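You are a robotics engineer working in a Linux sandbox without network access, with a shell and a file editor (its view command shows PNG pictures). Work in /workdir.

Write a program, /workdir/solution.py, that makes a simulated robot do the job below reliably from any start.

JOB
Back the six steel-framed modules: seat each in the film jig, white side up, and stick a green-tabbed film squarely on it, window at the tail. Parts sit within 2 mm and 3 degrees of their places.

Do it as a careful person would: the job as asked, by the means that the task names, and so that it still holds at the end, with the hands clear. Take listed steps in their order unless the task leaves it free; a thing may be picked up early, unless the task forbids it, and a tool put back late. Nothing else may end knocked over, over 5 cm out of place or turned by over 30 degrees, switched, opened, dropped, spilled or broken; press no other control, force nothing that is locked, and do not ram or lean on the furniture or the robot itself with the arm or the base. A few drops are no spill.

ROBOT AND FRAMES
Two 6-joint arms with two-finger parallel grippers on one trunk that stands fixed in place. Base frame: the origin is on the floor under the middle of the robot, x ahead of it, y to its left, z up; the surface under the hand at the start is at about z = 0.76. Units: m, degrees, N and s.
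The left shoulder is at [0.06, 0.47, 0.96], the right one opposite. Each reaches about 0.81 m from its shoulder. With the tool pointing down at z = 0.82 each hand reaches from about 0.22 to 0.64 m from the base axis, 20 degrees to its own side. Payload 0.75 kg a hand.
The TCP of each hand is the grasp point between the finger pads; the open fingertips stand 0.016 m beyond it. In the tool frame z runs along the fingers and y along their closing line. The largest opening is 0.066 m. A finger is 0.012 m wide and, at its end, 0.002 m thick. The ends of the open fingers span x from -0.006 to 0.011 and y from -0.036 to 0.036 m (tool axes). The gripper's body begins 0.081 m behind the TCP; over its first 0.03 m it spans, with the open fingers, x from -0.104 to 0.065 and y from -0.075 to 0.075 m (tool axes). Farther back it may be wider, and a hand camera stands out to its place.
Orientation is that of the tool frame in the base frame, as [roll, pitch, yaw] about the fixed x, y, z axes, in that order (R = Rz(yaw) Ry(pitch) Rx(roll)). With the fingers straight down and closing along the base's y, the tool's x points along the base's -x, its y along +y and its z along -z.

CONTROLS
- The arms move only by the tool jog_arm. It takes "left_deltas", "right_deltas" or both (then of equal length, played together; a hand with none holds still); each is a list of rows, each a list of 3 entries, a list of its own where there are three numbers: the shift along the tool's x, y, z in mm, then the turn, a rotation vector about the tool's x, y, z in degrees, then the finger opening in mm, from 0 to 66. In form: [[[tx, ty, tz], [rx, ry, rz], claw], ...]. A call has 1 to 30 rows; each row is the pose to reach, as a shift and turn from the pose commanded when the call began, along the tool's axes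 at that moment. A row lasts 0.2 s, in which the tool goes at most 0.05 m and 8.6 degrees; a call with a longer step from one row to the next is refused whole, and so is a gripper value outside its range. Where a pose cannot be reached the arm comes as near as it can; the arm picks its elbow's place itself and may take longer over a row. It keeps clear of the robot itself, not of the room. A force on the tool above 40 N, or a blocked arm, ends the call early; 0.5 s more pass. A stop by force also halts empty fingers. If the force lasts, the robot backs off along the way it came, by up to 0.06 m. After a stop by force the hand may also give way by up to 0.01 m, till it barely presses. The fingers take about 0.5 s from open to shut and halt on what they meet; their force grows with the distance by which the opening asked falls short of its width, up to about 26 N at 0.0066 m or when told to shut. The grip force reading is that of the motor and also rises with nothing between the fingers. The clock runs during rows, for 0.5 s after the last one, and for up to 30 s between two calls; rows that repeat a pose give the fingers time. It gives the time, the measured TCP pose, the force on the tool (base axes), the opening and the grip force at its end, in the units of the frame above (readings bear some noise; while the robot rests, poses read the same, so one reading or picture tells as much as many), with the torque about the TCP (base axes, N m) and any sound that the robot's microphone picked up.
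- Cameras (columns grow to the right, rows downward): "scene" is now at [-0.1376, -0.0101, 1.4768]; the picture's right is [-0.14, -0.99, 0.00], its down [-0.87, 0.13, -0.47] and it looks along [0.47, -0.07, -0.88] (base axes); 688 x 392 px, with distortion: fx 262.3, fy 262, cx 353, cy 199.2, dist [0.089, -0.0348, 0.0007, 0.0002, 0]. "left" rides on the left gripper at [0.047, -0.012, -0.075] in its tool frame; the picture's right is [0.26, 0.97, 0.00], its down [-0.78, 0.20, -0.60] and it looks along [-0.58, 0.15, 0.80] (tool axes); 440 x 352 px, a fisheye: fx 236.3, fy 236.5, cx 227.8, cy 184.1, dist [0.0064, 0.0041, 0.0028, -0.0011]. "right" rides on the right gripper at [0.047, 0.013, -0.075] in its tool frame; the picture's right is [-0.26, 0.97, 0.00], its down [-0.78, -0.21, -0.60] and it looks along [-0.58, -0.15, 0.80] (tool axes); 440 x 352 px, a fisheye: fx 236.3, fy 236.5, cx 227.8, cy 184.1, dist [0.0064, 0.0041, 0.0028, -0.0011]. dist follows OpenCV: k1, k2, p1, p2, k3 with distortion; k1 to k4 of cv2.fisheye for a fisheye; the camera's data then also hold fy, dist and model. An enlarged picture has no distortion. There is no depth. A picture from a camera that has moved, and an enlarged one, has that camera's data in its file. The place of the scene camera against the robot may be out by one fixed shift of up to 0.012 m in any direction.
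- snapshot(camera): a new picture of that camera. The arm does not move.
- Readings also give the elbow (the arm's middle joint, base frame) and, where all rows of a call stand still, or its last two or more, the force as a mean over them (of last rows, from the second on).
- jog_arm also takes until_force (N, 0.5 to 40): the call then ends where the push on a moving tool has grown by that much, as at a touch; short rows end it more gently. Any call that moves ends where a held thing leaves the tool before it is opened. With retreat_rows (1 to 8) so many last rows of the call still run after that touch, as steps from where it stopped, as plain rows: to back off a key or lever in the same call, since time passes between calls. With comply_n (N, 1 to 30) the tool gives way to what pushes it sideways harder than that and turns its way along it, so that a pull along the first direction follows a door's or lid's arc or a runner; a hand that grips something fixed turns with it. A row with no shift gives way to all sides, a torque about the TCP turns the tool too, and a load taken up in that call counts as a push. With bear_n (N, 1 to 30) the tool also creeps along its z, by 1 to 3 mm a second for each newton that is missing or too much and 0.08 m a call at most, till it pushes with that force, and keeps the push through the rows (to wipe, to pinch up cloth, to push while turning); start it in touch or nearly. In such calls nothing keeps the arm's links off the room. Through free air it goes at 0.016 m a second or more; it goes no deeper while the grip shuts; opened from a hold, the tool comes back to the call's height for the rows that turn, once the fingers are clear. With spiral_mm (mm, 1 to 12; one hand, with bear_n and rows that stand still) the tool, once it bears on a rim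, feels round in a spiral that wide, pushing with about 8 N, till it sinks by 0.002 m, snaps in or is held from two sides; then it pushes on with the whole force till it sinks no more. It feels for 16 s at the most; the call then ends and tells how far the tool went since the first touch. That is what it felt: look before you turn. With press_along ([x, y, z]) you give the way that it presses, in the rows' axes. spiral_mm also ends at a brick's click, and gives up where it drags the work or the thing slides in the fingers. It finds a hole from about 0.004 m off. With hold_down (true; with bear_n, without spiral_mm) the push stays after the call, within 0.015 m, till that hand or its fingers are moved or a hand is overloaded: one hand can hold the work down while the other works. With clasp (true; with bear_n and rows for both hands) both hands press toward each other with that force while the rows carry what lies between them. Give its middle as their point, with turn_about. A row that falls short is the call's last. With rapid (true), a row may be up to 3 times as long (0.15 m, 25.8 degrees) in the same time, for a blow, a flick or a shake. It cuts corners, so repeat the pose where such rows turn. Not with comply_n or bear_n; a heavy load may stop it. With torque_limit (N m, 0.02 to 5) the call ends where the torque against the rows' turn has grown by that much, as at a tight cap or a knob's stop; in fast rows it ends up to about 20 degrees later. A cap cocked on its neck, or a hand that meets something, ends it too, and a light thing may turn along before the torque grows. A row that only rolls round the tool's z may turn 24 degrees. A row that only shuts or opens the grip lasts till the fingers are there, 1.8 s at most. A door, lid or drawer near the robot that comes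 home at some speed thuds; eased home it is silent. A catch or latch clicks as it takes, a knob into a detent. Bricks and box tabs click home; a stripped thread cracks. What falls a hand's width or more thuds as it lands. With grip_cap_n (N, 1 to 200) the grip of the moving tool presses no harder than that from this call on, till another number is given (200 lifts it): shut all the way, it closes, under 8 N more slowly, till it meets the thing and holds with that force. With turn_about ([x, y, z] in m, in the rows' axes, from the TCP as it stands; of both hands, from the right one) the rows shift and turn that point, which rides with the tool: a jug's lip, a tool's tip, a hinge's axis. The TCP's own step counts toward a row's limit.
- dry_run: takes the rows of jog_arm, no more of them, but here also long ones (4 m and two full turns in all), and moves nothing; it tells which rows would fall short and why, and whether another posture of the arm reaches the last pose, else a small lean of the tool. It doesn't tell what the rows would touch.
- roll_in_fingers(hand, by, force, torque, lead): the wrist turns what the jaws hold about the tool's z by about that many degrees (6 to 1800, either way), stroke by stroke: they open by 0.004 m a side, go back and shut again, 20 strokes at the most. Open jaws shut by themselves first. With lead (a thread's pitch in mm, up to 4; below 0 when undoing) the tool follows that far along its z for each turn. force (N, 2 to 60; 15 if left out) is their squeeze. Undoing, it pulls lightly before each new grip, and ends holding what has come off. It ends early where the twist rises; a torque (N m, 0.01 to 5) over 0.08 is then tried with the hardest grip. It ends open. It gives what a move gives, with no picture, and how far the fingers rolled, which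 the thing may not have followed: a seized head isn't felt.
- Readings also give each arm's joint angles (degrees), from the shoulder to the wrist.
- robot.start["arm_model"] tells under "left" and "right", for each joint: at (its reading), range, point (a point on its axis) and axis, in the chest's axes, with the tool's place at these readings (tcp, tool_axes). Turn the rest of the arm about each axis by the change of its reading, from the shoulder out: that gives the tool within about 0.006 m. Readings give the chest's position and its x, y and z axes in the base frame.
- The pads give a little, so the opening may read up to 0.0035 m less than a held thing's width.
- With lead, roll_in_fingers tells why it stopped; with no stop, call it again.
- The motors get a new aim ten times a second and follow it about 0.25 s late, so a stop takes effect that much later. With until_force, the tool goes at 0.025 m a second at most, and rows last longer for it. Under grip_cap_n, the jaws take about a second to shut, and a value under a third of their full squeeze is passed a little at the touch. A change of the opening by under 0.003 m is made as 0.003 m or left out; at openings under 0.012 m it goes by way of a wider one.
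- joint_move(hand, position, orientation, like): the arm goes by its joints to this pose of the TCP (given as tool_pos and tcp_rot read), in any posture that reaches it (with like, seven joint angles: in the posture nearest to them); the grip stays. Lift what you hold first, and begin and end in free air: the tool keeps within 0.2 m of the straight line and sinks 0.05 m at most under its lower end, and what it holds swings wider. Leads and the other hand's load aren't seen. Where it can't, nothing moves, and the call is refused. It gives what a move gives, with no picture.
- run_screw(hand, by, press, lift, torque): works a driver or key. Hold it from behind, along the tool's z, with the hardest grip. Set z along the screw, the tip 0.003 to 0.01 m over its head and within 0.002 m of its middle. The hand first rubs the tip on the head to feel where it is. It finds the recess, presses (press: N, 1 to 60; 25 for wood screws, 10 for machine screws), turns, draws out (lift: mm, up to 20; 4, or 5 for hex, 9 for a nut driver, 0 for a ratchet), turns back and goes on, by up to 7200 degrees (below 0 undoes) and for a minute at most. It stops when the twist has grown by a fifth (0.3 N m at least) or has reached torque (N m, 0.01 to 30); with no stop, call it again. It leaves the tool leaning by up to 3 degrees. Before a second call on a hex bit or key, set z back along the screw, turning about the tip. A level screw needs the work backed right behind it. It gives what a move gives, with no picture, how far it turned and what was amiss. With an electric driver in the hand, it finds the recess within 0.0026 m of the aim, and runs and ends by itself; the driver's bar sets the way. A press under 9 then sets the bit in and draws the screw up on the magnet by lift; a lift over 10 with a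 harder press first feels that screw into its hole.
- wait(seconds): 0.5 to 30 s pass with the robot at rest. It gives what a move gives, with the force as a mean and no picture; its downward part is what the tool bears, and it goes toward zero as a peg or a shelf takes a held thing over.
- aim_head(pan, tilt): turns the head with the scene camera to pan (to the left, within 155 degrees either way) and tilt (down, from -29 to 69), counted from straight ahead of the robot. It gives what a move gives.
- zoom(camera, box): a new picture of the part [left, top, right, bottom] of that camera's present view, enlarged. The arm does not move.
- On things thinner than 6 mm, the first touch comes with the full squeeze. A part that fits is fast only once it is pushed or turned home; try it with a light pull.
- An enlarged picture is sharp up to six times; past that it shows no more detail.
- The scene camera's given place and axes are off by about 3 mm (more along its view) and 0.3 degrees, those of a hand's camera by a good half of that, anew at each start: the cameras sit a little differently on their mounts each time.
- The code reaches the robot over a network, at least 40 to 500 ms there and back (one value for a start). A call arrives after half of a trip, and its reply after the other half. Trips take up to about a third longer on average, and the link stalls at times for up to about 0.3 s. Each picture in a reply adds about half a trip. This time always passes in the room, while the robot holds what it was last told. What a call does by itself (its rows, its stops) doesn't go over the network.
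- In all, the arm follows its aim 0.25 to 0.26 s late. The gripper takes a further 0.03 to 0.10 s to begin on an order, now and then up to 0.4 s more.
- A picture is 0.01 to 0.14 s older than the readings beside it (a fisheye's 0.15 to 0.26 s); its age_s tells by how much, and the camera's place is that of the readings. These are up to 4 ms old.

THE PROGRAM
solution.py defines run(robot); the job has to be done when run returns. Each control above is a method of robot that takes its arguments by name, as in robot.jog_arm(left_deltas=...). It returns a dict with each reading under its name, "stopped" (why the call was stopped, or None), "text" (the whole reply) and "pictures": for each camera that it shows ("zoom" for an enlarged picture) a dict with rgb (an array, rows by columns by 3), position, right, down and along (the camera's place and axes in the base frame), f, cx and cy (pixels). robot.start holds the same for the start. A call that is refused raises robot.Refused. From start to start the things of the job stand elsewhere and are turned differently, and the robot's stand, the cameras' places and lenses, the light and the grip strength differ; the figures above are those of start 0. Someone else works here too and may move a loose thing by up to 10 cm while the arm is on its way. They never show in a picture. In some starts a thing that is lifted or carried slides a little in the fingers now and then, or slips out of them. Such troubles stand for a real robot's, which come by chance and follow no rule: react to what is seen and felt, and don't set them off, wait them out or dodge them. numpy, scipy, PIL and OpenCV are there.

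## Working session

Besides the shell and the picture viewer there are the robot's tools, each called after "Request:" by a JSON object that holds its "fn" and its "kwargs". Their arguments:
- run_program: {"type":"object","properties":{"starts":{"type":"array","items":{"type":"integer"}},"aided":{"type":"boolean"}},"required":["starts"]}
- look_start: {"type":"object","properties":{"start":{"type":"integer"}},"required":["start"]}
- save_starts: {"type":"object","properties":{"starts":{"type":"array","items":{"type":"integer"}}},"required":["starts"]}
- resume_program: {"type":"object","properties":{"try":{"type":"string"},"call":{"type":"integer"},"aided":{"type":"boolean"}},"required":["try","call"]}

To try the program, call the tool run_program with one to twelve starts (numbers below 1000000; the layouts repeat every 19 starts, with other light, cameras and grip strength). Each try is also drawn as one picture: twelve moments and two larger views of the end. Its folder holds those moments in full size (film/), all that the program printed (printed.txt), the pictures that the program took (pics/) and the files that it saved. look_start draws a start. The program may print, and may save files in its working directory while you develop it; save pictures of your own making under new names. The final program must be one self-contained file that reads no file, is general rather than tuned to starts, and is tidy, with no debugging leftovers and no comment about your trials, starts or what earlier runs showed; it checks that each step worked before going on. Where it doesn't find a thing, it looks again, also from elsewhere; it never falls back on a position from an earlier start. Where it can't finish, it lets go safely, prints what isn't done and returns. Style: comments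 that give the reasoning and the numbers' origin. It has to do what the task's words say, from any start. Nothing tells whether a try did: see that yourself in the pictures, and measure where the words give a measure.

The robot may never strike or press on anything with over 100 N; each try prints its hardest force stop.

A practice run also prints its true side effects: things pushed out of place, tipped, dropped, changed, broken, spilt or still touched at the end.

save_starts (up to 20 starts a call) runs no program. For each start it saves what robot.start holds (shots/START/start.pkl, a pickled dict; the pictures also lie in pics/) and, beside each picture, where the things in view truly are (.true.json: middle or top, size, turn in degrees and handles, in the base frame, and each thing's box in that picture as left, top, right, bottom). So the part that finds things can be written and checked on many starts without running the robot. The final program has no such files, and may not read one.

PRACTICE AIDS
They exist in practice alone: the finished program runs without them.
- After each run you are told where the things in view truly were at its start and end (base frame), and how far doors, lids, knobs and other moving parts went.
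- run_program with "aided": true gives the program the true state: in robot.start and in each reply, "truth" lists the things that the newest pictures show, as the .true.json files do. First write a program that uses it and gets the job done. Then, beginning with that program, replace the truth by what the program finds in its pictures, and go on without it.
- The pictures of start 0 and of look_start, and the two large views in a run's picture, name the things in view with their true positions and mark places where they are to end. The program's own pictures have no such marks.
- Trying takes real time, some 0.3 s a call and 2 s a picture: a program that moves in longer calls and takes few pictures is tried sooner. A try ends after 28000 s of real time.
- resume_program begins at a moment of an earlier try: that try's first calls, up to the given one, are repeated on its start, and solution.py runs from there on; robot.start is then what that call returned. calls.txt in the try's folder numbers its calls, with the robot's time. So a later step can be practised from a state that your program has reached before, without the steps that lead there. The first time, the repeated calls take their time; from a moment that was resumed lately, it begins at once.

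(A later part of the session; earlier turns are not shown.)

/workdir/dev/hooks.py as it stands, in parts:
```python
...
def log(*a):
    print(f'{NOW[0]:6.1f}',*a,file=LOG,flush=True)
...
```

Request:
{"fn": "run_program", "kwargs": {"starts": [2,15,7,12], "aided": true}}

```text
start 2: the program ran to its end; ended at 672 s after 544 calls; force stops 0; side effects: none; picture: runs/027_start2/film.png
truly, at the start (base frame, m): steel-framed module middle [0.512, 0.331, 0.779], turned -5.0 degrees; green-tabbed film middle [0.524, -0.259, 0.784], turned 0.0 degrees; steel-framed module middle [0.51, 0.247, 0.779], turned -4.0 degrees; green-tabbed film middle [0.524, -0.322, 0.784], turned 0.0 degrees; steel-framed module middle [0.508, 0.164, 0.779], turned 1.0 degrees; green-tabbed film middle [0.509, -0.47, 0.769], turned -46.0 degrees; steel-framed module middle [0.619, 0.341, 0.779], turned 179.0 degrees; green-tabbed film middle [0.612, -0.259, 0.784], turned 0.0 degrees; steel-framed module middle [0.617, 0.257, 0.779], turned 175.0 degrees; green-tabbed film middle [0.612, -0.322, 0.784], turned 0.0 degrees; steel-framed module middle [0.615, 0.173, 0.779], turned 178.0 degrees; green-tabbed film middle [0.611, -0.44, 0.779], turned -91.0 degrees; module holder middle [0.564, 0.252, 0.768], turned -92.0 degrees; tweezer leaf middle [0.732, -0.028, 0.767], turned to 5.0 degrees (shut 5.0, open 0.0); plastic tweezers middle [0.732, -0.022, 0.762], turned 90.0 degrees
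truly, at the end (base frame, m): steel-framed module middle [0.518, 0.032, 0.784], turned 0.0 degrees; green-tabbed film middle [0.509, -0.139, 0.795], turned 0.0 degrees; steel-framed module middle [0.624, -0.144, 0.784], turned 0.0 degrees; green-tabbed film middle [0.509, -0.05, 0.795], turned 0.0 degrees; steel-framed module middle [0.518, -0.144, 0.784], turned 0.0 degrees; green-tabbed film middle [0.509, -0.47, 0.769], turned -46.0 degrees; steel-framed module middle [0.518, -0.056, 0.784], turned 0.0 degrees; green-tabbed film middle [0.614, -0.138, 0.795], turned 0.0 degrees; steel-framed module middle [0.617, 0.257, 0.779], turned 175.0 degrees; green-tabbed film middle [0.507, 0.037, 0.795], turned 0.0 degrees; steel-framed module middle [0.615, 0.173, 0.779], turned 178.0 degrees; green-tabbed film middle [0.611, -0.44, 0.779], turned -91.0 degrees; spent liner middle [0.6, 0.541, 0.761], its own corners [[0.676, 0.424, 0.762], [0.692, 0.646, 0.763], [0.524, 0.658, 0.76], [0.508, 0.436, 0.765]], 100% lying open; spent liner middle [0.609, 0.529, 0.761], its own corners [[0.608, 0.39, 0.763], [0.744, 0.565, 0.762], [0.61, 0.667, 0.77], [0.475, 0.492, 0.76]], 100% lying open; module holder middle [0.564, 0.252, 0.768], turned -92.0 degrees; spent liner middle [0.625, 0.515, 0.76], its own corners [[0.663, 0.382, 0.76], [0.743, 0.589, 0.761], [0.586, 0.649, 0.761], [0.507, 0.442, 0.76]], 100% lying open
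truly, parts that move: tweezer leaf turns from 5 (shut) to 0 (open) degrees: 5 at the start, 5 to 5 on the way, 5 at the end
Not done: nest 5 has no module, nest 6 has no module

start 15: the program ran to its end; ended at 685 s after 585 calls; force stops 0; side effects: none; picture: runs/027_start15/film.png
truly, at the start (base frame, m): steel-framed module middle [0.401, 0.366, 0.779], turned -3.0 degrees; green-tabbed film middle [0.424, -0.209, 0.784], turned 0.0 degrees; steel-framed module middle [0.403, 0.283, 0.779], turned -1.0 degrees; green-tabbed film middle [0.424, -0.272, 0.784], turned 0.0 degrees; steel-framed module middle [0.404, 0.199, 0.779], turned 3.0 degrees; green-tabbed film middle [0.361, -0.417, 0.769], turned -70.0 degrees; steel-framed module middle [0.508, 0.38, 0.779], turned -179.0 degrees; green-tabbed film middle [0.512, -0.209, 0.784], turned 0.0 degrees; steel-framed module middle [0.509, 0.297, 0.779], turned 177.0 degrees; green-tabbed film middle [0.512, -0.272, 0.784], turned 0.0 degrees; steel-framed module middle [0.51, 0.213, 0.779], turned -180.0 degrees; green-tabbed film middle [0.565, -0.377, 0.783], turned 44.0 degrees; module holder middle [0.456, 0.29, 0.768], turned -89.0 degrees; gel pick-up stick middle [0.632, 0.155, 0.822], turned 90.0 degrees; fresh backing film middle [0.611, 0.235, 0.761], turned 88.0 degrees; fresh backing film middle [0.614, 0.307, 0.761], turned 88.0 degrees
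truly, at the end (base frame, m): steel-framed module middle [0.418, 0.082, 0.784], turned 0.0 degrees; green-tabbed film middle [0.407, 0.001, 0.795], turned 0.0 degrees; steel-framed module middle [0.418, -0.006, 0.784], turned 0.0 degrees; green-tabbed film middle [0.407, 0.088, 0.795], turned 0.0 degrees; steel-framed module middle [0.524, -0.006, 0.784], turned 0.0 degrees; green-tabbed film middle [0.408, -0.087, 0.795], turned 0.0 degrees; steel-framed module middle [0.418, -0.094, 0.784], turned 0.0 degrees; green-tabbed film middle [0.514, 0.088, 0.795], turned 0.0 degrees; steel-framed module middle [0.524, 0.082, 0.784], turned 0.0 degrees; green-tabbed film middle [0.514, -0.001, 0.795], turned 0.0 degrees; steel-framed module middle [0.51, 0.213, 0.779], turned -180.0 degrees; green-tabbed film middle [0.565, -0.377, 0.783], turned 44.0 degrees; module holder middle [0.456, 0.29, 0.768], turned -89.0 degrees; spent liner middle [0.5, 0.591, 0.761], its own corners [[0.576, 0.474, 0.762], [0.592, 0.695, 0.763], [0.424, 0.707, 0.76], [0.408, 0.486, 0.765]], 100% lying open; spent liner middle [0.509, 0.579, 0.761], its own corners [[0.508, 0.439, 0.763], [0.644, 0.615, 0.762], [0.511, 0.717, 0.77], [0.375, 0.542, 0.76]], 100% lying open; spent liner middle [0.525, 0.565, 0.76], its own corners [[0.564, 0.431, 0.76], [0.643, 0.638, 0.761], [0.486, 0.699, 0.761], [0.407, 0.491, 0.76]], 100% lying open
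truly, parts that move: tweezer leaf turns from 5 (shut) to 0 (open) degrees: 5 at the start, 5 to 5 on the way, 5 at the end
Not done: nest 4 has no module

start 7: the program ran to its end; ended at 1226 s after 973 calls; force stops 1, the hardest at 42 N; side effects: none; picture: runs/027_start7/film.png
truly, at the start (base frame, m): steel-framed module middle [0.447, 0.462, 0.779], turned -5.0 degrees; green-tabbed film middle [0.431, -0.052, 0.783], turned 9.0 degrees; steel-framed module middle [0.445, 0.379, 0.779], turned -4.0 degrees; green-tabbed film middle [0.474, -0.172, 0.784], turned 0.0 degrees; steel-framed module middle [0.443, 0.295, 0.779], turned 1.0 degrees; green-tabbed film middle [0.469, -0.264, 0.784], turned 92.0 degrees; steel-framed module middle [0.554, 0.471, 0.779], turned 179.0 degrees; green-tabbed film middle [0.62, -0.053, 0.783], turned 48.0 degrees; steel-framed module middle [0.552, 0.388, 0.779], turned 175.0 degrees; green-tabbed film middle [0.562, -0.172, 0.784], turned 0.0 degrees; steel-framed module middle [0.549, 0.304, 0.779], turned 178.0 degrees; green-tabbed film middle [0.562, -0.235, 0.784], turned 0.0 degrees; module holder middle [0.498, 0.383, 0.768], turned -92.0 degrees; gel pick-up stick middle [0.682, 0.255, 0.822], turned 90.0 degrees; tweezer leaf middle [0.682, 0.122, 0.767], turned to 5.0 degrees (shut 5.0, open 0.0)
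truly, at the end (base frame, m): steel-framed module middle [0.574, 0.006, 0.784], turned 0.0 degrees; green-tabbed film middle [0.458, 0.189, 0.795], turned 0.0 degrees; steel-framed module middle [0.574, 0.182, 0.784], turned 0.0 degrees; green-tabbed film middle [0.563, 0.189, 0.795], turned 0.0 degrees; steel-framed module middle [0.468, 0.182, 0.784], turned 0.0 degrees; green-tabbed film middle [0.565, 0.101, 0.795], turned 0.0 degrees; steel-framed module middle [0.468, 0.006, 0.784], turned 0.0 degrees; green-tabbed film middle [0.536, -0.112, 0.784], turned 90.0 degrees; steel-framed module middle [0.574, 0.094, 0.784], turned 0.0 degrees; green-tabbed film middle [0.459, 0.1, 0.795], turned 0.0 degrees; steel-framed module middle [0.468, 0.094, 0.784], turned 0.0 degrees; green-tabbed film middle [0.457, 0.012, 0.795], turned 0.0 degrees; module holder middle [0.498, 0.383, 0.768], turned -92.0 degrees; spent liner middle [0.559, 0.679, 0.761], its own corners [[0.558, 0.54, 0.763], [0.694, 0.715, 0.762], [0.56, 0.817, 0.77], [0.425, 0.642, 0.76]], 100% lying open; spent liner middle [0.55, 0.691, 0.761], its own corners [[0.626, 0.574, 0.762], [0.642, 0.795, 0.763], [0.474, 0.808, 0.76], [0.458, 0.586, 0.765]], 100% lying open; spent liner middle [0.575, 0.665, 0.76], its own corners [[0.613, 0.532, 0.76], [0.693, 0.739, 0.761], [0.536, 0.799, 0.761], [0.457, 0.592, 0.76]], 100% lying open
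truly, parts that move: tweezer leaf turns from 5 (shut) to 0 (open) degrees: 5 at the start, 5 to 5 on the way, 5 at the end
stopped in row 6 (left hand): the force on the tool passed its limit at 42 N (the readings are from after the stop); the commanded pose is now the measured one; looking again
the right hand does not get to its place; looking again
Not done: nest 4 has no module

start 12: the program ran to its end; ended at 2928 s after 2384 calls; force stops 0; side effects: none; picture: runs/027_start12/film.png
truly, at the start (base frame, m): steel-framed module middle [0.49, 0.387, 0.779], turned -4.0 degrees; green-tabbed film middle [0.481, -0.174, 0.783], turned 116.0 degrees; steel-framed module middle [0.49, 0.303, 0.779], turned -3.0 degrees; green-tabbed film middle [0.524, -0.272, 0.784], turned 0.0 degrees; steel-framed module middle [0.489, 0.22, 0.779], turned 2.0 degrees; green-tabbed film middle [0.476, -0.368, 0.784], turned 103.0 degrees; steel-framed module middle [0.597, 0.398, 0.779], turned -180.0 degrees; green-tabbed film middle [0.612, -0.209, 0.784], turned 0.0 degrees; steel-framed module middle [0.596, 0.315, 0.779], turned 176.0 degrees; green-tabbed film middle [0.612, -0.272, 0.784], turned 0.0 degrees; steel-framed module middle [0.595, 0.231, 0.779], turned 179.0 degrees; green-tabbed film middle [0.604, -0.404, 0.777], turned 165.0 degrees; module holder middle [0.543, 0.309, 0.768], turned -90.0 degrees
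truly, at the end (base frame, m): steel-framed module middle [0.518, 0.082, 0.784], turned 0.0 degrees; green-tabbed film middle [0.555, -0.329, 0.784], turned 0.0 degrees; steel-framed module middle [0.518, -0.094, 0.784], turned 0.0 degrees; green-tabbed film middle [0.524, -0.272, 0.784], turned 0.0 degrees; steel-framed module middle [0.624, 0.082, 0.784], turned 1.0 degrees; green-tabbed film middle [0.476, -0.368, 0.784], turned 103.0 degrees; steel-framed module middle [0.624, -0.094, 0.784], turned 0.0 degrees; green-tabbed film middle [0.507, 0.0, 0.791], turned 0.0 degrees; steel-framed module middle [0.596, 0.315, 0.779], turned 176.0 degrees; green-tabbed film middle [0.612, -0.272, 0.784], turned 0.0 degrees; steel-framed module middle [0.595, 0.231, 0.779], turned 179.0 degrees; green-tabbed film middle [0.604, -0.404, 0.777], turned 165.0 degrees; module holder middle [0.543, 0.309, 0.768], turned -90.0 degrees; spent liner middle [0.6, 0.591, 0.761], its own corners [[0.676, 0.474, 0.762], [0.692, 0.695, 0.763], [0.524, 0.707, 0.76], [0.508, 0.486, 0.765]], 100% lying open; spent liner middle [0.609, 0.579, 0.761], its own corners [[0.608, 0.439, 0.763], [0.744, 0.615, 0.762], [0.611, 0.717, 0.77], [0.475, 0.542, 0.76]], 100% lying open; spent liner middle [0.625, 0.565, 0.76], its own corners [[0.664, 0.431, 0.76], [0.743, 0.638, 0.761], [0.586, 0.699, 0.761], [0.507, 0.491, 0.76]], 100% lying open
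truly, parts that move: tweezer leaf turns from 5 (shut) to 0 (open) degrees: 5 at the start, 5 to 5 on the way, 5 at the end
Not done: nest 1 has no film, nest 2 has no module, nest 3 has no film, nest 4 has no film, nest 5 has no module, nest 6 has no film
```

```bash
cd /workdir; cat > dev/s.sh <<'E'
#!/bin/bash
# compact story of a run
python3 - "$@" <<'P'
import sys,re
for run in sys.argv[1:]:
    out=[]
    for l in open(f'/workdir/runs/{run}/log.txt'):
        w=l.replace('[',' ').replace(']',' ').split()
        if len(w)<2: continue
        t=int(float(w[0]))
        if w[1]=='pick': out.append(f"\n{t} {w[2][0].upper()}{w[3][0]}({float(w[4]):.0f},{float(w[5]):.0f},{float(w[6]):.0f})t{w[11]}"+(f"x{w[13]}" if w[3]=='module' else '')+(' slide' if 'slide' in l else '')+(' lean' if 'lean' in l else ''))
        elif w[1]=='put': out.append(f">{w[2]}"+('b' if w[2]!='None' and w[3]=='0' and 'f(' in out[-1] else '')+('~' if abs(float(w[7]))+abs(float(w[8]))>1 and w[2]!='None' else ''))
        elif w[1]=='CHECK': out.append('ok' if w[2]=='True' else 'BAD('+','.join(w[3:])+')')
        elif w[1]=='press': out.append('P')
        elif w[1]=='PICK': out.append('GIVEUP')
        elif w[1]=='TROUBLE': out.append(f'\n{t} !! '+l.split(':',1)[1].strip()[:70])
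        elif w[1]=='SURVEY': out.append(f"\n{t} SURVEY {w[2]} {''.join(w[3:9])}")
        elif w[1]=='END': out.append(f'\n{t} END')
    s=' '.join(out)
    s=re.sub(r'ok( P ok)? \n(?=\d+ [LR])',r'ok | ',s)
    print('==',run,s)
P
E
chmod +x dev/s.sh; dev/s.sh 027_start2 027_start15 027_start7; dev/s.sh 027_start12 | head -30
```

```text
== 027_start2 
3 SURVEY 10 (0,0,0,0,0,0) 
54 Lm(503,165,780)t45x8 >1~ BAD(1.5,0.1,-1.5,-2.4,-0.2,0.1) 
110 Rm(513,-55,784)t20x8 >0 ok | 168 Lm(505,248,780)t20x8 >2 ok | 227 Rm(511,33,785)t45x14 >3 ok | 286 Lm(509,333,779)t20x14 >2 ok | 332 Lm(637,330,777)t-10x2 >None ok | 375 Lm(510,333,779)t34x2 >1~ ok | 435 Rf(529,-264,774)t10 >0 ok | 486 Rf(617,-264,774)t20 >3 ok | 537 Rf(528,-327,775)t20 >1 ok | 585 Rf(616,-327,774)t27 >2 ok P ok 
665 SURVEY 10 (2,2,2,2,0,0) 
665 END
== 027_start15 
3 SURVEY 11 (0,0,0,0,0,0) 
47 Lm(398,197,780)t34x8 >4 ok | 85 Lm(522,282,782)t10x2 >5 ok | 129 Lm(525,368,777)t10x2 >1 ok | 186 Rm(411,-8,784)t10x2 >0 ok | 236 Lm(396,280,780)t-0x2 >1 ok | 277 Lm(396,365,780)t10x2 >2 ok | 324 Rf(428,-218,774)t10 >1 ok | 396 Rf(516,-217,775)t45 >5 ok | 474 Rf(516,-280,775)t27 >4 ok | 550 Rf(428,-280,775)t27 >2 ok | 625 Rf(359,-421,769)t10 >0 ok P ok 
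681 SURVEY 11 (2,2,2,0,2,2) 
681 END
== 027_start7 
3 SURVEY 12 (0,0,0,0,0,0) 
54 Lm(428,300,781)t10x2 >2 ok | 85 Lm(555,297,779)t-0x2 >1 BAD(-0.9,0.1,-1.2,-1.8,-1.5,-0.) 
125 Lm(560,382,777)t10x2 >5 BAD(-0.6,-0.,-2.6,-1.4,1.5,0.1) 
175 Lm(559,187,782)t27x8 >4 BAD(0.1,-0.1,-2.1,-0.7,2.3,0.4) 
207 Lm(430,384,781)t-0x2 >5 ok | 249 Lm(559,99,783)t-20x2 >4 ok | 281 Lf(426,-52,776)t20 slide >2 ok | 342 Lm(562,466,777)t10x2 >0 BAD(-1.5,0.3,-0.8,-0.8,-1.9,0.1) 
384 Lm(452,12,784)t27x8 >0 BAD(0.1,0.1,-1.9,-0.4,2.7,0.4) 
418 Lm(454,11,783)t-20x2 >0 
457 !! stopped in row 6 (left hand): the force on the tool passed its limit a 
469 SURVEY 12 (0,0,2,0,1,1) 
469 Lm(456,11,782)t10x2 >0 ok | 519 Lm(457,100,783)t-0x2 >1 ok | 570 Rf(470,-172,774)t10 >None ok | 611 Lf(469,-115,775)t45 >5 ok | 674 Rf(558,-172,774)t34 >1 ok | 750 Rf(558,-236,774)t20 >0 ok | 827 Rf(613,-54,787)t10 slide lean 
856 !! the right hand does not get to its place 
887 SURVEY 12 (2,2,2,0,1,2) 
887 Rf(465,-264,775)t34 >3b ok | 942 Lf(558,11,782)t34 >4 ok | 992 Lm(436,471,777)t-0x2 >None BAD(0.3,2.2,0.8,0.5,-0.3,-0.8) 
1038 Lm(427,298,779)t40x8 >3 BAD(0.5,0.4,-0.9,-4.,-1.7,-0.1) 
1088 Lm(560,12,784)t-30x2 GIVEUP 
1103 Lm(559,11,784)t34x8 GIVEUP 
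1121 Lm(560,11,786)t40x8 GIVEUP 
1127 Lm(559,12,784)t34x8 >None BAD(-1.3,-0.3,2.1,0.4,0.1,-0.2) 
1167 Lm(432,384,780)t27x2 >3~ BAD(0.1,-0.2,0.3,2.4,3.6,-0.3) 
1224 SURVEY 12 (2,2,2,0,2,2) 
1224 END
== 027_start12 
4 SURVEY 12 (0,0,0,0,0,0) 
45 Rf(483,-168,776)t-0 slide >None ok | 109 Lm(480,231,780)t40x14 >5 ok | 155 Lm(481,316,779)t45x14 >1 ok | 198 Lm(480,399,781)t-10x2 >2 ok | 259 Rm(510,6,785)t34x8 >0 ok | 330 Lm(610,401,777)t-0x2 >None ok | 370 Lm(480,400,780)t34x8 >1 ok | 433 Rm(510,6,785)t34x8 >3 BAD(1.4,2.5,4.2,8.3,-1.7,0.4) 
487 Rm(618,-79,789)t-30x8 >3 ok | 533 Rf(616,-203,774)t27 >1b ok | 578 Rf(510,6,782)t27 >None ok | 616 Rf(527,-207,774)t27 >1b ok | 654 Rf(509,6,782)t27 >None ok | 692 Rf(528,-208,774)t27 >1b ok | 728 Rf(510,6,782)t27 >None ok | 769 Rf(527,-207,774)t27 >1b ok | 807 Rf(510,7,782)t27 >None ok | 847 Rf(527,-207,774)t27 >1b ok | 885 Rf(510,6,782)t27 >None BAD(-0.6,1.6,-0.8,-0.6,-0.,-0.) 
924 Rf(527,-206,774)t27 >1b ok | 964 Rf(510,6,782)t27 >None BAD(1.3,1.5,-1.1,-0.8,-0.1,0.) 
1003 Rf(529,-207,774)t27 >1b ok | 1041 Rf(509,6,782)t27 >None ok | 1079 Rf(526,-207,774)t27 >1b ok | 1116 Rf(510,5,782)t27 >None ok | 1155 Rf(527,-208,774)t27 >1b ok | 1195 Rf(510,6,782)t27 >None ok | 1234 Rf(527,-207,774)t27 >1b ok | 1272 Rf(510,6,782)t27 >None ok | 1312 Rf(528,-207,774)t27 >1b ok | 1350 Rf(510,6,782)t27 >None BAD(-2.1,0.6,-1.5,-1.,-0.3,0.) 
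1387 Rf(526,-208,773)t27 >1b ok | 1424 Rf(509,5,782)t27 >None ok | 1464 Rf(528,-207,774)t27 >1b ok | 1504 Rf(509,6,782)t27 >None ok | 1544 Rf(526,-207,774)t27 >1b ok | 1581 Rf(511,7,782)t27 >None ok | 1622 Rf(527,-207,774)t27 >1b ok | 1659 Rf(511,6,782)t27 >None ok | 1698 Rf(527,-207,774)t27 >1b ok | 1738 Rf(510,6,782)t27 >None BAD(0.6,1.8,-1.3,-0.8,-0.2,0.3) 
1777 Rf(528,-206,774)t27 >1b ok | 1816 Rf(509,5,782)t27 >None BAD(-1.2,1.5,-1.2,-0.6,-0.2,0.3) 
1857 Rf(526,-207,774)t27 >1b ok | 1895 Rf(509,6,782)t27 >None BAD(-2.2,1.1,-1.1,-0.8,-0.,0.5) 
1934 Rf(525,-207,774)t27 >1b ok | 1974 Rf(509,5,782)t27 >None BAD(-0.3,1.3,-1.6,-0.9,-0.4,0.1) 
2011 Rf(527,-207,773)t27 >1b ok | 2051 Rf(509,6,782)t27 >None ok | 2090 Rf(528,-207,774)t27 >1b ok | 2128 Rf(511,6,782)t27 >None ok | 2168 Rf(527,-207,774)t27 >1b ok | 2204 Rf(509,5,782)t27 >None BAD(-1.6,0.8,-1.5,-0.8,-0.1,0.3) 
2243 Rf(526,-207,773)t27 >1b ok | 2283 Rf(510,6,782)t27 >None ok | 2322 Rf(527,-207,773)t27 >1b ok | 2360 Rf(509,5,782)t27 >None ok | 2400 Rf(527,-207,774)t27 >1b ok | 2440 Rf(510,6,782)t27 >None BAD(0.1,1.3,-1.7,-0.8,0.,-0.) 
2479 Rf(528,-207,773)t27 >1b ok | 2517 Rf(510,6,782)t27 >None BAD(-0.3,0.7,-1.5,-0.7,-0.1,0.2) 
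2558 Rf(527,-207,773)t27 >1b ok | 2600 Rf(511,7,782)t27 >None ok | 2638 Rf(527,-208,774)t27 >1b ok | 2676 Rf(509,5,782)t27 >None BAD(0.3,1.,-1.5,-0.7,-0.1,0.1) 
2716 Rf(528,-207,773)t27 >1b ok | 2754 Rf(509,6,782)t27 >None BAD(-1.7,0.9,-1.6,-0.8,-0.1,0.1) 
2794 Rf(526,-207,773)t27 >1b ok | 2834 Rf(510,6,782)t27 >None ok | 2875 Rf(527,-208,773)t27 >1b ok 
2924 SURVEY 12 (1,0,1,1,0,1) 
2924 END
```

```bash
cd /workdir && wc -l src/*.py dev/hooks.py && cat src/1_geometry.py src/2_shapes.py
```

```text
   96 src/1_geometry.py
  311 src/2_shapes.py
  202 src/3_vision.py
  320 src/4_arm.py
  140 src/5_survey.py
  356 src/6_plan.py
  250 src/7_hand.py
  124 src/8_job.py
  125 dev/hooks.py
 1924 total
import heapq
import itertools

import cv2
import numpy as np
from scipy.spatial.transform import Rotation

MM = 0.001
DEG = np.pi / 180


class Trouble(Exception):
    """A step did not work. The job goes on from a fresh look at the bench."""


# ---------------------------------------------------------------- poses
# A pose is a 4 x 4 matrix; a twist is a small shift and turn in a pose's own axes.

def pose(position=(0, 0, 0), turn=(0, 0, 0)):
    """One pose, or one for each row of positions or rotation vectors."""
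    position, turn = np.array(position, float), np.array(turn, float)
    result = np.zeros(np.broadcast(position, turn).shape[:-1] + (4, 4))
    result[..., :3, :3] = Rotation.from_rotvec(turn).as_matrix()
    result[..., :3, 3], result[..., 3, 3] = position, 1
    return result


def level(position, yaw):
    return pose(position, (0, 0, yaw))


def from_axes(position, axes):
    """The pose with these (rounded) x, y and z axes."""
    u, _, v = np.linalg.svd(np.array(axes, float).T)
    result = pose(position)
    result[:3, :3] = u @ v
    return result


def inverse(T):
    return np.linalg.inv(T)


def apply(T, points):
    """Carries points by one pose, or by each of a row of poses."""
    shift = T[:3, 3] if T.ndim == 2 else T[:, None, :3, 3]
    return np.asarray(points, float) @ np.swapaxes(T[..., :3, :3], -1, -2) + shift


def twisted(T, twist):
    return T @ pose(twist[..., :3], twist[..., 3:])


def twist_between(A, B):
    """The twist that takes A to B."""
    step = inverse(A) @ B
    return np.concatenate([step[..., :3, 3],
                           Rotation.from_matrix(step[..., :3, :3]).as_rotvec()], axis=-1)


def turned_about(point_mm, turn):
    return pose(np.array(point_mm) * MM, turn) @ pose(-np.array(point_mm) * MM)


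def adjoint(T):
    """Carries a twist from T's own axes to those that T is given in."""
    R, p = T[:3, :3], T[:3, 3]
    return np.block([[R, np.cross(p, R.T).T], [np.zeros((3, 3)), R]])


def raised(T, height):
    return pose(np.multiply.outer(height, (0, 0, 1))) @ T


def yaw_of(T):
    return np.arctan2(T[1, 0], T[0, 0])


def tilt_of(T):
    return np.arccos(np.clip(T[2, 2], -1, 1))


def norm(vectors):
    return np.linalg.norm(vectors, axis=-1)


def apart(A, B):
    """The distance between two poses, seen from above."""
    return norm(A[..., :2, 3] - B[..., :2, 3])


def spread(shift_mm, turn_deg):
    """Covariance of a twist, from standard deviations (one number or three)."""
    return np.diag(np.r_[np.ones(3) * shift_mm * MM, np.ones(3) * turn_deg * DEG] ** 2)


# ---------------------------------------------------------------- the things' shapes
# Sizes are in mm, measured in close pictures from several sides. Every part has its origin
# in the middle of its top, x toward the module's tail (the film's window) and z up.

def box(x, y, z):
    return np.array(list(itertools.product(x, y, z)), float) * MM


def rectangle(x, y, z=0):
    return [(x[0], y[0], z), (x[1], y[0], z), (x[1], y[1], z), (x[0], y[1], z)]


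class Shape:
    """Coloured outlines for the exact fit, and coloured spots for the first search."""

    def __init__(self):
        self.lines, self.spots = [], []

    def line(self, a, b, inward, colour, faces=None, weight=1.0):
        """An edge with its colour on the inward side. With the normals of the two faces
        that meet in it, it counts only where it is part of the silhouette."""
        faces = [(0, 0, 1), (0, 0, -1)] if faces is None else faces
        self.lines.append((np.array(a) * MM, np.array(b) * MM, inward, faces, colour, weight))

    def outline(self, corners, colour, skip=(), weight=1.0):
        """A level polygon that has its colour on the left of the way round."""
        corners = np.array(corners, float)
        for i, (a, b) in enumerate(zip(corners, np.roll(corners, -1, axis=0))):
            if i not in skip:
                self.line(a, b, np.cross((0, 0, 1), b - a), colour, weight=weight)

    def prism(self, base, top, colour, open_top=False):
        """A convex solid between two polygons with matching corners."""
        base, top = np.array(base, float), np.array(top, float)
        middle, count = np.vstack([base, top]).mean(axis=0), len(base)

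        def normal(a, b, c):
            n = np.cross(b - a, c - a)
            return n * np.sign(n @ (a - middle))

        sides = [normal(base[i], base[(i + 1) % count], top[i]) for i in range(count)]
        for i in range(count):
            edges = [(base[i], top[i], sides[i - 1])]
            for end in (base,) if open_top else (base, top):
                edges.append((end[i], end[(i + 1) % count], normal(*end[:3])))
            for a, b, other in edges:
                self.line(a, b, middle - a, colour, [sides[i], other])

    def patch(self, points, colour, weight):
        """Points that show this colour (weight > 0) or do not (weight < 0)."""
        self.spots.append((np.array(points, float) * MM, colour, weight))

    def finish(self, pitch_mm):
        """Samples the edges, leaving out the rounded half millimetre at each corner."""
        samples = []
        for a, b, inward, faces, colour, weight in self.lines:
            length = np.linalg.norm(b - a)
            count = max(1, int(round(length / (pitch_mm * MM))))
            for at in 0.5 * MM + (np.arange(count) + 0.5) / count * (length - MM):
                along = (b - a) / length
                samples.append((a + at * along, along, inward / np.linalg.norm(inward),
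                                faces, colour, weight))
        (self.points, self.along, self.inward, self.faces, self.colour,
         self.weight) = map(np.array, zip(*samples))
        self.pitch = pitch_mm * MM
        return self


def grid(x, y, z=0, step=4):
    """Points that fill a level rectangle."""
    axes = [np.linspace(*span, max(1, int(round((span[1] - span[0]) / step)) + 1))
            for span in (x, y)]
    return [(a, b, z) for a in axes[0] for b in axes[1]]


def ring(x, y, z=0, step=4):
    """Points along the rim of a level rectangle with these half sizes."""
    return np.array([p for p in grid((-x, x), (-y, y), z, step)
                     if abs(p[0]) == x or abs(p[1]) == y])


MODULE_HALF = np.array([37.0, 27.5])
MODULE_THICK = 3.0 * MM


def module_shape():
    shape = Shape()
    x, y = (-MODULE_HALF[0], MODULE_HALF[0]), (-MODULE_HALF[1], MODULE_HALF[1])
    # The steel rim, 1 mm wide, looks anything from white to dark, so it counts less.
    shape.outline(rectangle(x, y), "light", weight=0.4)
    shape.outline(rectangle((-35.9, 36.6), (23.1, 26.2)), "yellow")
    shape.outline(rectangle((-36.4, -22.6), (-39.8, -28), -2.7), "blue", skip=(2,))
    shape.outline([(38.5, -21.5, -1.7), (48.5, -21.5, -1.7), (48.5, -11, -1.7),
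                   (41.3, -11, -1.7), (41.3, 9.5, -1.7), (38.5, 9.5, -1.7)],
                  "orange", skip=(1, 5), weight=0.6)
    shape.patch(grid((-33, 33), (-24, 20), step=8), "light", 1.0)
    shape.patch(grid((-33, 33), (24.6, 24.6)), "yellow", 1.0)
    shape.patch(grid((-34, -25), (-38, -30), -2.7, 3), "blue", 1.0)
    shape.patch(grid((40, 47), (-19.5, -13), -1.7, 3), "orange", 0.5)
    shape.patch(grid((-33, 33), (31, 31), step=8) + grid((-17, 33), (-31, -31), step=8)
                + grid((-42, -42), (-24, 24), step=8), "light", -0.5)
    return shape.finish(1.0)


TAB_X, TAB_HALF_WIDTH, TAB_HEIGHT = -34.8, 10.0, 18.5


def film_shape():
    shape = Shape()
    rim = [(-36.5, -27), (35.2, -27), (35.2, -22.8), (31.4, -22.8), (31.4, -24), (7.4, -24),
           (7.4, 3), (36.5, 3), (36.5, 27), (4.1, 27), (4.1, 23.6), (-12.8, 23.6),
           (-12.8, 27), (-36.5, 27)]
    shape.outline([(x, y, 0) for x, y in rim], "black", skip=(3,))
    shape.outline(rectangle((-20.5, -9.4), (-8.6, 2.6))[::-1], "black")
    y, top = TAB_HALF_WIDTH, TAB_HEIGHT
    shape.outline(rectangle((TAB_X, -24.9), (-y, y)), "green", skip=(3,))
    for a, b, inward in [((-y, 1), (-y, top - 3), (0, 1, 0)), ((y, 1), (y, top - 3), (0, -1, 0)),
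                         ((3 - y, top), (y - 3, top), (0, 0, -1))]:
        shape.line((TAB_X, *a), (TAB_X, *b), np.array(inward), "green", weight=0.3)
    shape.patch(grid((-34, 34), (13, 21), step=6) + grid((-34, 5), (-24, -13), step=6)
                + grid((-6, 5), (-8, 8), step=6), "black", 1.5)
    shape.patch(grid((11, 35), (-20, 0), step=6) + grid((-17, -13), (-5, -1)), "black", -0.6)
    shape.patch(grid((-34, 34), (30, 30), step=6) + grid((-34, 34), (-30, -30), step=6)
                + grid((40, 40), (5, 25), step=6) + grid((-40, -40), (-25, 25), step=6),
                "black", -0.7)
    shape.patch(grid((-32, -27), (-8, 8)) + [(TAB_X, b, c) for b in (-7, 0, 7) for c in (5, 10, 15)],
                "green", 0.8)
    return shape.finish(1.0)


# The jig's origin lies level with the tops of its six pedestals, 22 mm over the bench.
BENCH_Z = 0.76
JIG_Z = BENCH_Z + 22 * MM
NESTS = [(x * MM, y * MM) for x in (-53, 53) for y in (-88, 0, 88)]
PLATE, POST_TOP = ((-99.3, 113.3), (-137.3, 137.3)), 7.2
# Guide posts of a nest: the axis across them, their side, and their span along the other axis.
POSTS = [(1, 1, (-34, -22)), (1, 1, (22, 34)), (1, -1, (-21, -13)), (1, -1, (22, 34)),
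         (0, -1, (-14, 14)), (0, 1, (14, 26))]
NEST_HALF = (37.35, 27.75)


def jig_shape():
    shape, floor, tops, gaps = Shape(), -11.75, [], []
    for x, y in np.array(NESTS) / MM:
        shift = np.array([x, y, 0])
        shape.prism(*(rectangle((-29.85, 29.85), (-17.85, 17.85), z) + shift
                      for z in (floor, -0.2)), "orange")
        for axis, side, span in POSTS:
            # 6 mm thick, with a lead-in of 2.5 mm over the top 3.7 mm.
            section = [(0, floor), (6.05, floor), (6.05, POST_TOP), (2.5, POST_TOP), (0, 3.5)]
            ends = np.array([[(side * (NEST_HALF[axis] + out), at, z) for out, z in section]
                             for at in span])
            ends = (ends[..., [1, 0, 2]] if axis else ends) + shift
            shape.prism(*ends, "orange")
            tops += [ends[:, 2:].mean(axis=(0, 1)), ends.mean(axis=(0, 1))]
        shape.patch(grid((-26, 26), (-14, 14), step=13) + shift, "orange", 1 / 6)
        gaps += list(grid((0, 10), (-50, 50), floor, 10) + shift)
    shape.outline(rectangle(*PLATE, -12), "light", weight=0.5)
    shape.patch(tops, "orange", 1.0)
    shape.patch([p for p in gaps if abs((p[1] + 44) % 88 - 44) > 28], "orange", -1.0)
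    return shape.finish(1.5)


JIG = jig_shape()


def jig_solids():
    solids = [box(*PLATE, (-22, -12))]
    for x, y in NESTS:
        solids.append(box((-30, 30), (-18, 18), (-12, 0)) + (x, y, 0))
        for axis, side, span in POSTS:
            across = side * (NEST_HALF[axis] + np.array([0, 6]))
            solids.append(box(*((span, across) if axis else (across, span)), (-12, POST_TOP))
                          + (x, y, 0))
    return solids


# The film plate has its origin on the pale liner, 14 mm over the bench. A clamp bar, 3 mm high,
# runs along each of its two ends.
LINER_Z = BENCH_Z + 14 * MM
LINER_HALF, BAR_WIDTH = np.array([100.5, 99.5]), 10.0


def liner_shape():
    shape, (x, y) = Shape(), LINER_HALF
    inner = x - BAR_WIDTH
    shape.outline(rectangle((-inner, inner), (2.5 - y, y - 2.5)), "light", skip=(1, 3))
    shape.outline(rectangle((inner, x), (-y, y), 3), "light", skip=(3,))
    shape.outline(rectangle((-x, -inner), (-y, y), 3), "light", skip=(1,))
    shape.patch(ring(inner - 4, y - 10, 0, 12), "light", 1.0)
    shape.patch(ring(x + 6, y + 6, 0, 12), "light", -1.0)
    return shape.finish(2.0)


LINER = liner_shape()


def from_bars(points):
    """How far points, given in the liner's axes, lie beside the nearer bar; below zero under it."""
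    middle, half = (LINER_HALF[0] - BAR_WIDTH / 2, 0), (BAR_WIDTH / 2, LINER_HALF[1])
    beyond = np.abs(np.abs(points[..., :2]) - np.array(middle) * MM) - np.array(half) * MM
    return norm(np.maximum(beyond, 0)) + np.minimum(beyond.max(axis=-1), 0)


# A finger is a wedge with a slight toe-in. The middle of its 10 mm tip, in tool axes:
TIP = np.array([4.0, 0.0, 16.0]) * MM
FULL_OPENING = 66.0


def finger_section(opening_mm, side, back_mm):
    """The corners of a finger's cross-section, so far back from its tip."""
    x = (-0.9 - 0.35 * back_mm, 8.9 + 0.24 * back_mm)
    y = side * (opening_mm / 2 + np.array([0.24 + 0.09 * back_mm, 2.0 + 0.35 * back_mm]))
    return rectangle(x, y, 16 - back_mm)


def finger_solids(opening_mm):
    """Each finger's wedge and its knuckle."""
    return [solid for side in (-1, 1) for solid in (
        np.vstack([finger_section(opening_mm, side, back) for back in (0, 70)]) * MM,
        box((24, 30.5), side * (opening_mm / 2 + np.array([4, 28])), (-50, -60)))]


def fingertips_shape(opening_mm):
    shape = Shape()
    for side in (-1, 1):
        shape.prism(finger_section(opening_mm, side, 0), finger_section(opening_mm, side, 25),
                    "black", open_top=True)
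    return shape.finish(1.0)


def finger_points(openings_mm):
    """Points on the fingers' edges and faces, at these openings."""
    sections = np.array([finger_section(opening, side, back) for opening in openings_mm
                         for side in (-1, 1) for back in range(0, 64, 4)]) * MM
    return np.vstack([*sections, *(sections[:, ::2] + sections[:, 1::2]) / 2])


def body_points():
    """Points on the rest of the gripper: the fingers' rail, the camera, the bracket that stands
    out opposite to it, and the wrist. Each is a strip between two (x, z), with its half width."""
    strips = [((-30, -81), (30, -81), 75), ((-30, -105), (30, -105), 75),
              ((-28, -54), (31, -50), 55), ((40, -78), (60, -68), 24), ((60, -68), (70, -82), 24),
              ((-40, -90), (-97, -104), 21), ((-97, -104), (-107, -108), 21),
              ((-107, -108), (-116, -134), 21), ((-45, -200), (45, -200), 45)]
    return np.array([(x, y, z) for a, b, half in strips
                     for x, z in np.linspace(a, b, int(norm(np.subtract(a, b)) / 14) + 2)
                     for y in np.linspace(-half, half, half // 7 + 1)]) * MM


BODY = body_points()
DOWN = pose(turn=(0, np.pi, 0))
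# A tilt about the closing line takes the wrist toward the yaw's direction and so adds up to
# 0.16 m of reach. Above zero it brings the camera over the work, below zero down beside it.
TILTS = np.array([-30, -20, -10, 0, 10, 20, 27, 34, 40, 45, 50])


def hold(x, y, lowest_mm, yaw_deg, tilt_deg):
    """A pose of the tool, by where its fingertips are and how high their lower corner is."""
    z = lowest_mm + 5 * np.sin(abs(tilt_deg) * DEG)
    return (level(np.array([x, y, z]) * MM, yaw_deg * DEG) @ DOWN
            @ pose(turn=(0, tilt_deg * DEG, 0)) @ pose(-TIP))


def tilt_cost(tilt_deg):
    """From upright to 27 degrees the camera sees best and the hand is well clear of the bench."""
    return max(-tilt_deg / 10, (tilt_deg - 27) / 10, abs(tilt_deg - 15) / 100)


# Poses that put the fingertips on a point; of equals, the one with the camera toward the robot.
POINTING, POINTING_COSTS = map(np.array, zip(*[
    (hold(0, 0, 0, yaw, tilt), tilt_cost(tilt) + abs(yaw) / 360)
    for yaw in range(-180, 180, 15) for tilt in TILTS]))


class Kind:
    """What sets modules and films apart. The grasps are poses of the tool in the part's axes,
    each with a cost; a grasp may be taken higher by the slack where something is in the way."""

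    def __init__(self, name, shape, colour, tab_mm, usual_z, solids, claws, slack_mm, grasps):
        self.name, self.shape, self.colour, self.usual_z = name, shape, colour, usual_z
        self.tab, self.solids, self.slack = np.array(tab_mm) * MM, solids, slack_mm * MM
        self.opening, self.width, self.squeeze = claws
        self.grasps, self.grasp_costs = map(np.array, zip(*grasps))
        self.fingers = finger_points((self.opening, self.width))
        self.points = np.vstack([grid(*np.transpose([solid[0], solid[-1]])[:2] / MM,
                                      solid[0, 2] / MM, 7) for solid in solids]) * MM

    def covers(self, T, points, margin):
        """Which points lie over or under such a part at T."""
        local = apply(inverse(T), points)[..., :2]
        return np.any([((local > solid[0, :2] - margin) & (local < solid[-1, :2] + margin)).all(-1)
                       for solid in self.solids], axis=0)


# A module is taken by its long edges, between the posts, the tips 3.5 mm under its bottom.
# Asking for 10 mm less than its width gives nearly the full squeeze.
MODULE = Kind("module", module_shape(), "blue", (-29.5, -34, -2.7), BENCH_Z + 20 * MM,
              [box((-37, 37), (-27.5, 27.5), (-3, 0)), box((-37, -22), (-40, -27), (-3, -2)),
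               box((37, 57), (-22, 10), (-3, -1))], (FULL_OPENING, 55, 45), 2.5,
              [(hold(x, 0, -6.5, yaw, tilt), tilt_cost(tilt) + abs(x - 2) / 12)
               for x in (-16, -8, 2, 8, 14) for yaw in (0, 180) for tilt in TILTS])
# A film is pinched by its upright tab, high enough to clear the posts, and never by its glue.
FILM = Kind("film", film_shape(), "green", (-33.5, 0, 7), LINER_Z,
            [box((-36.5, 36.5), (-27, 27), (0, 0.2)), box((-36, -34), (-10, 10), (0, TAB_HEIGHT))],
            (16, 0, 0), 4,
            [(hold(TAB_X, -side * 3 * np.sin(tilt * DEG), 6, side * 90, tilt), tilt_cost(tilt))
             for side in (-1, 1) for tilt in TILTS])
KINDS = (MODULE, FILM)
```

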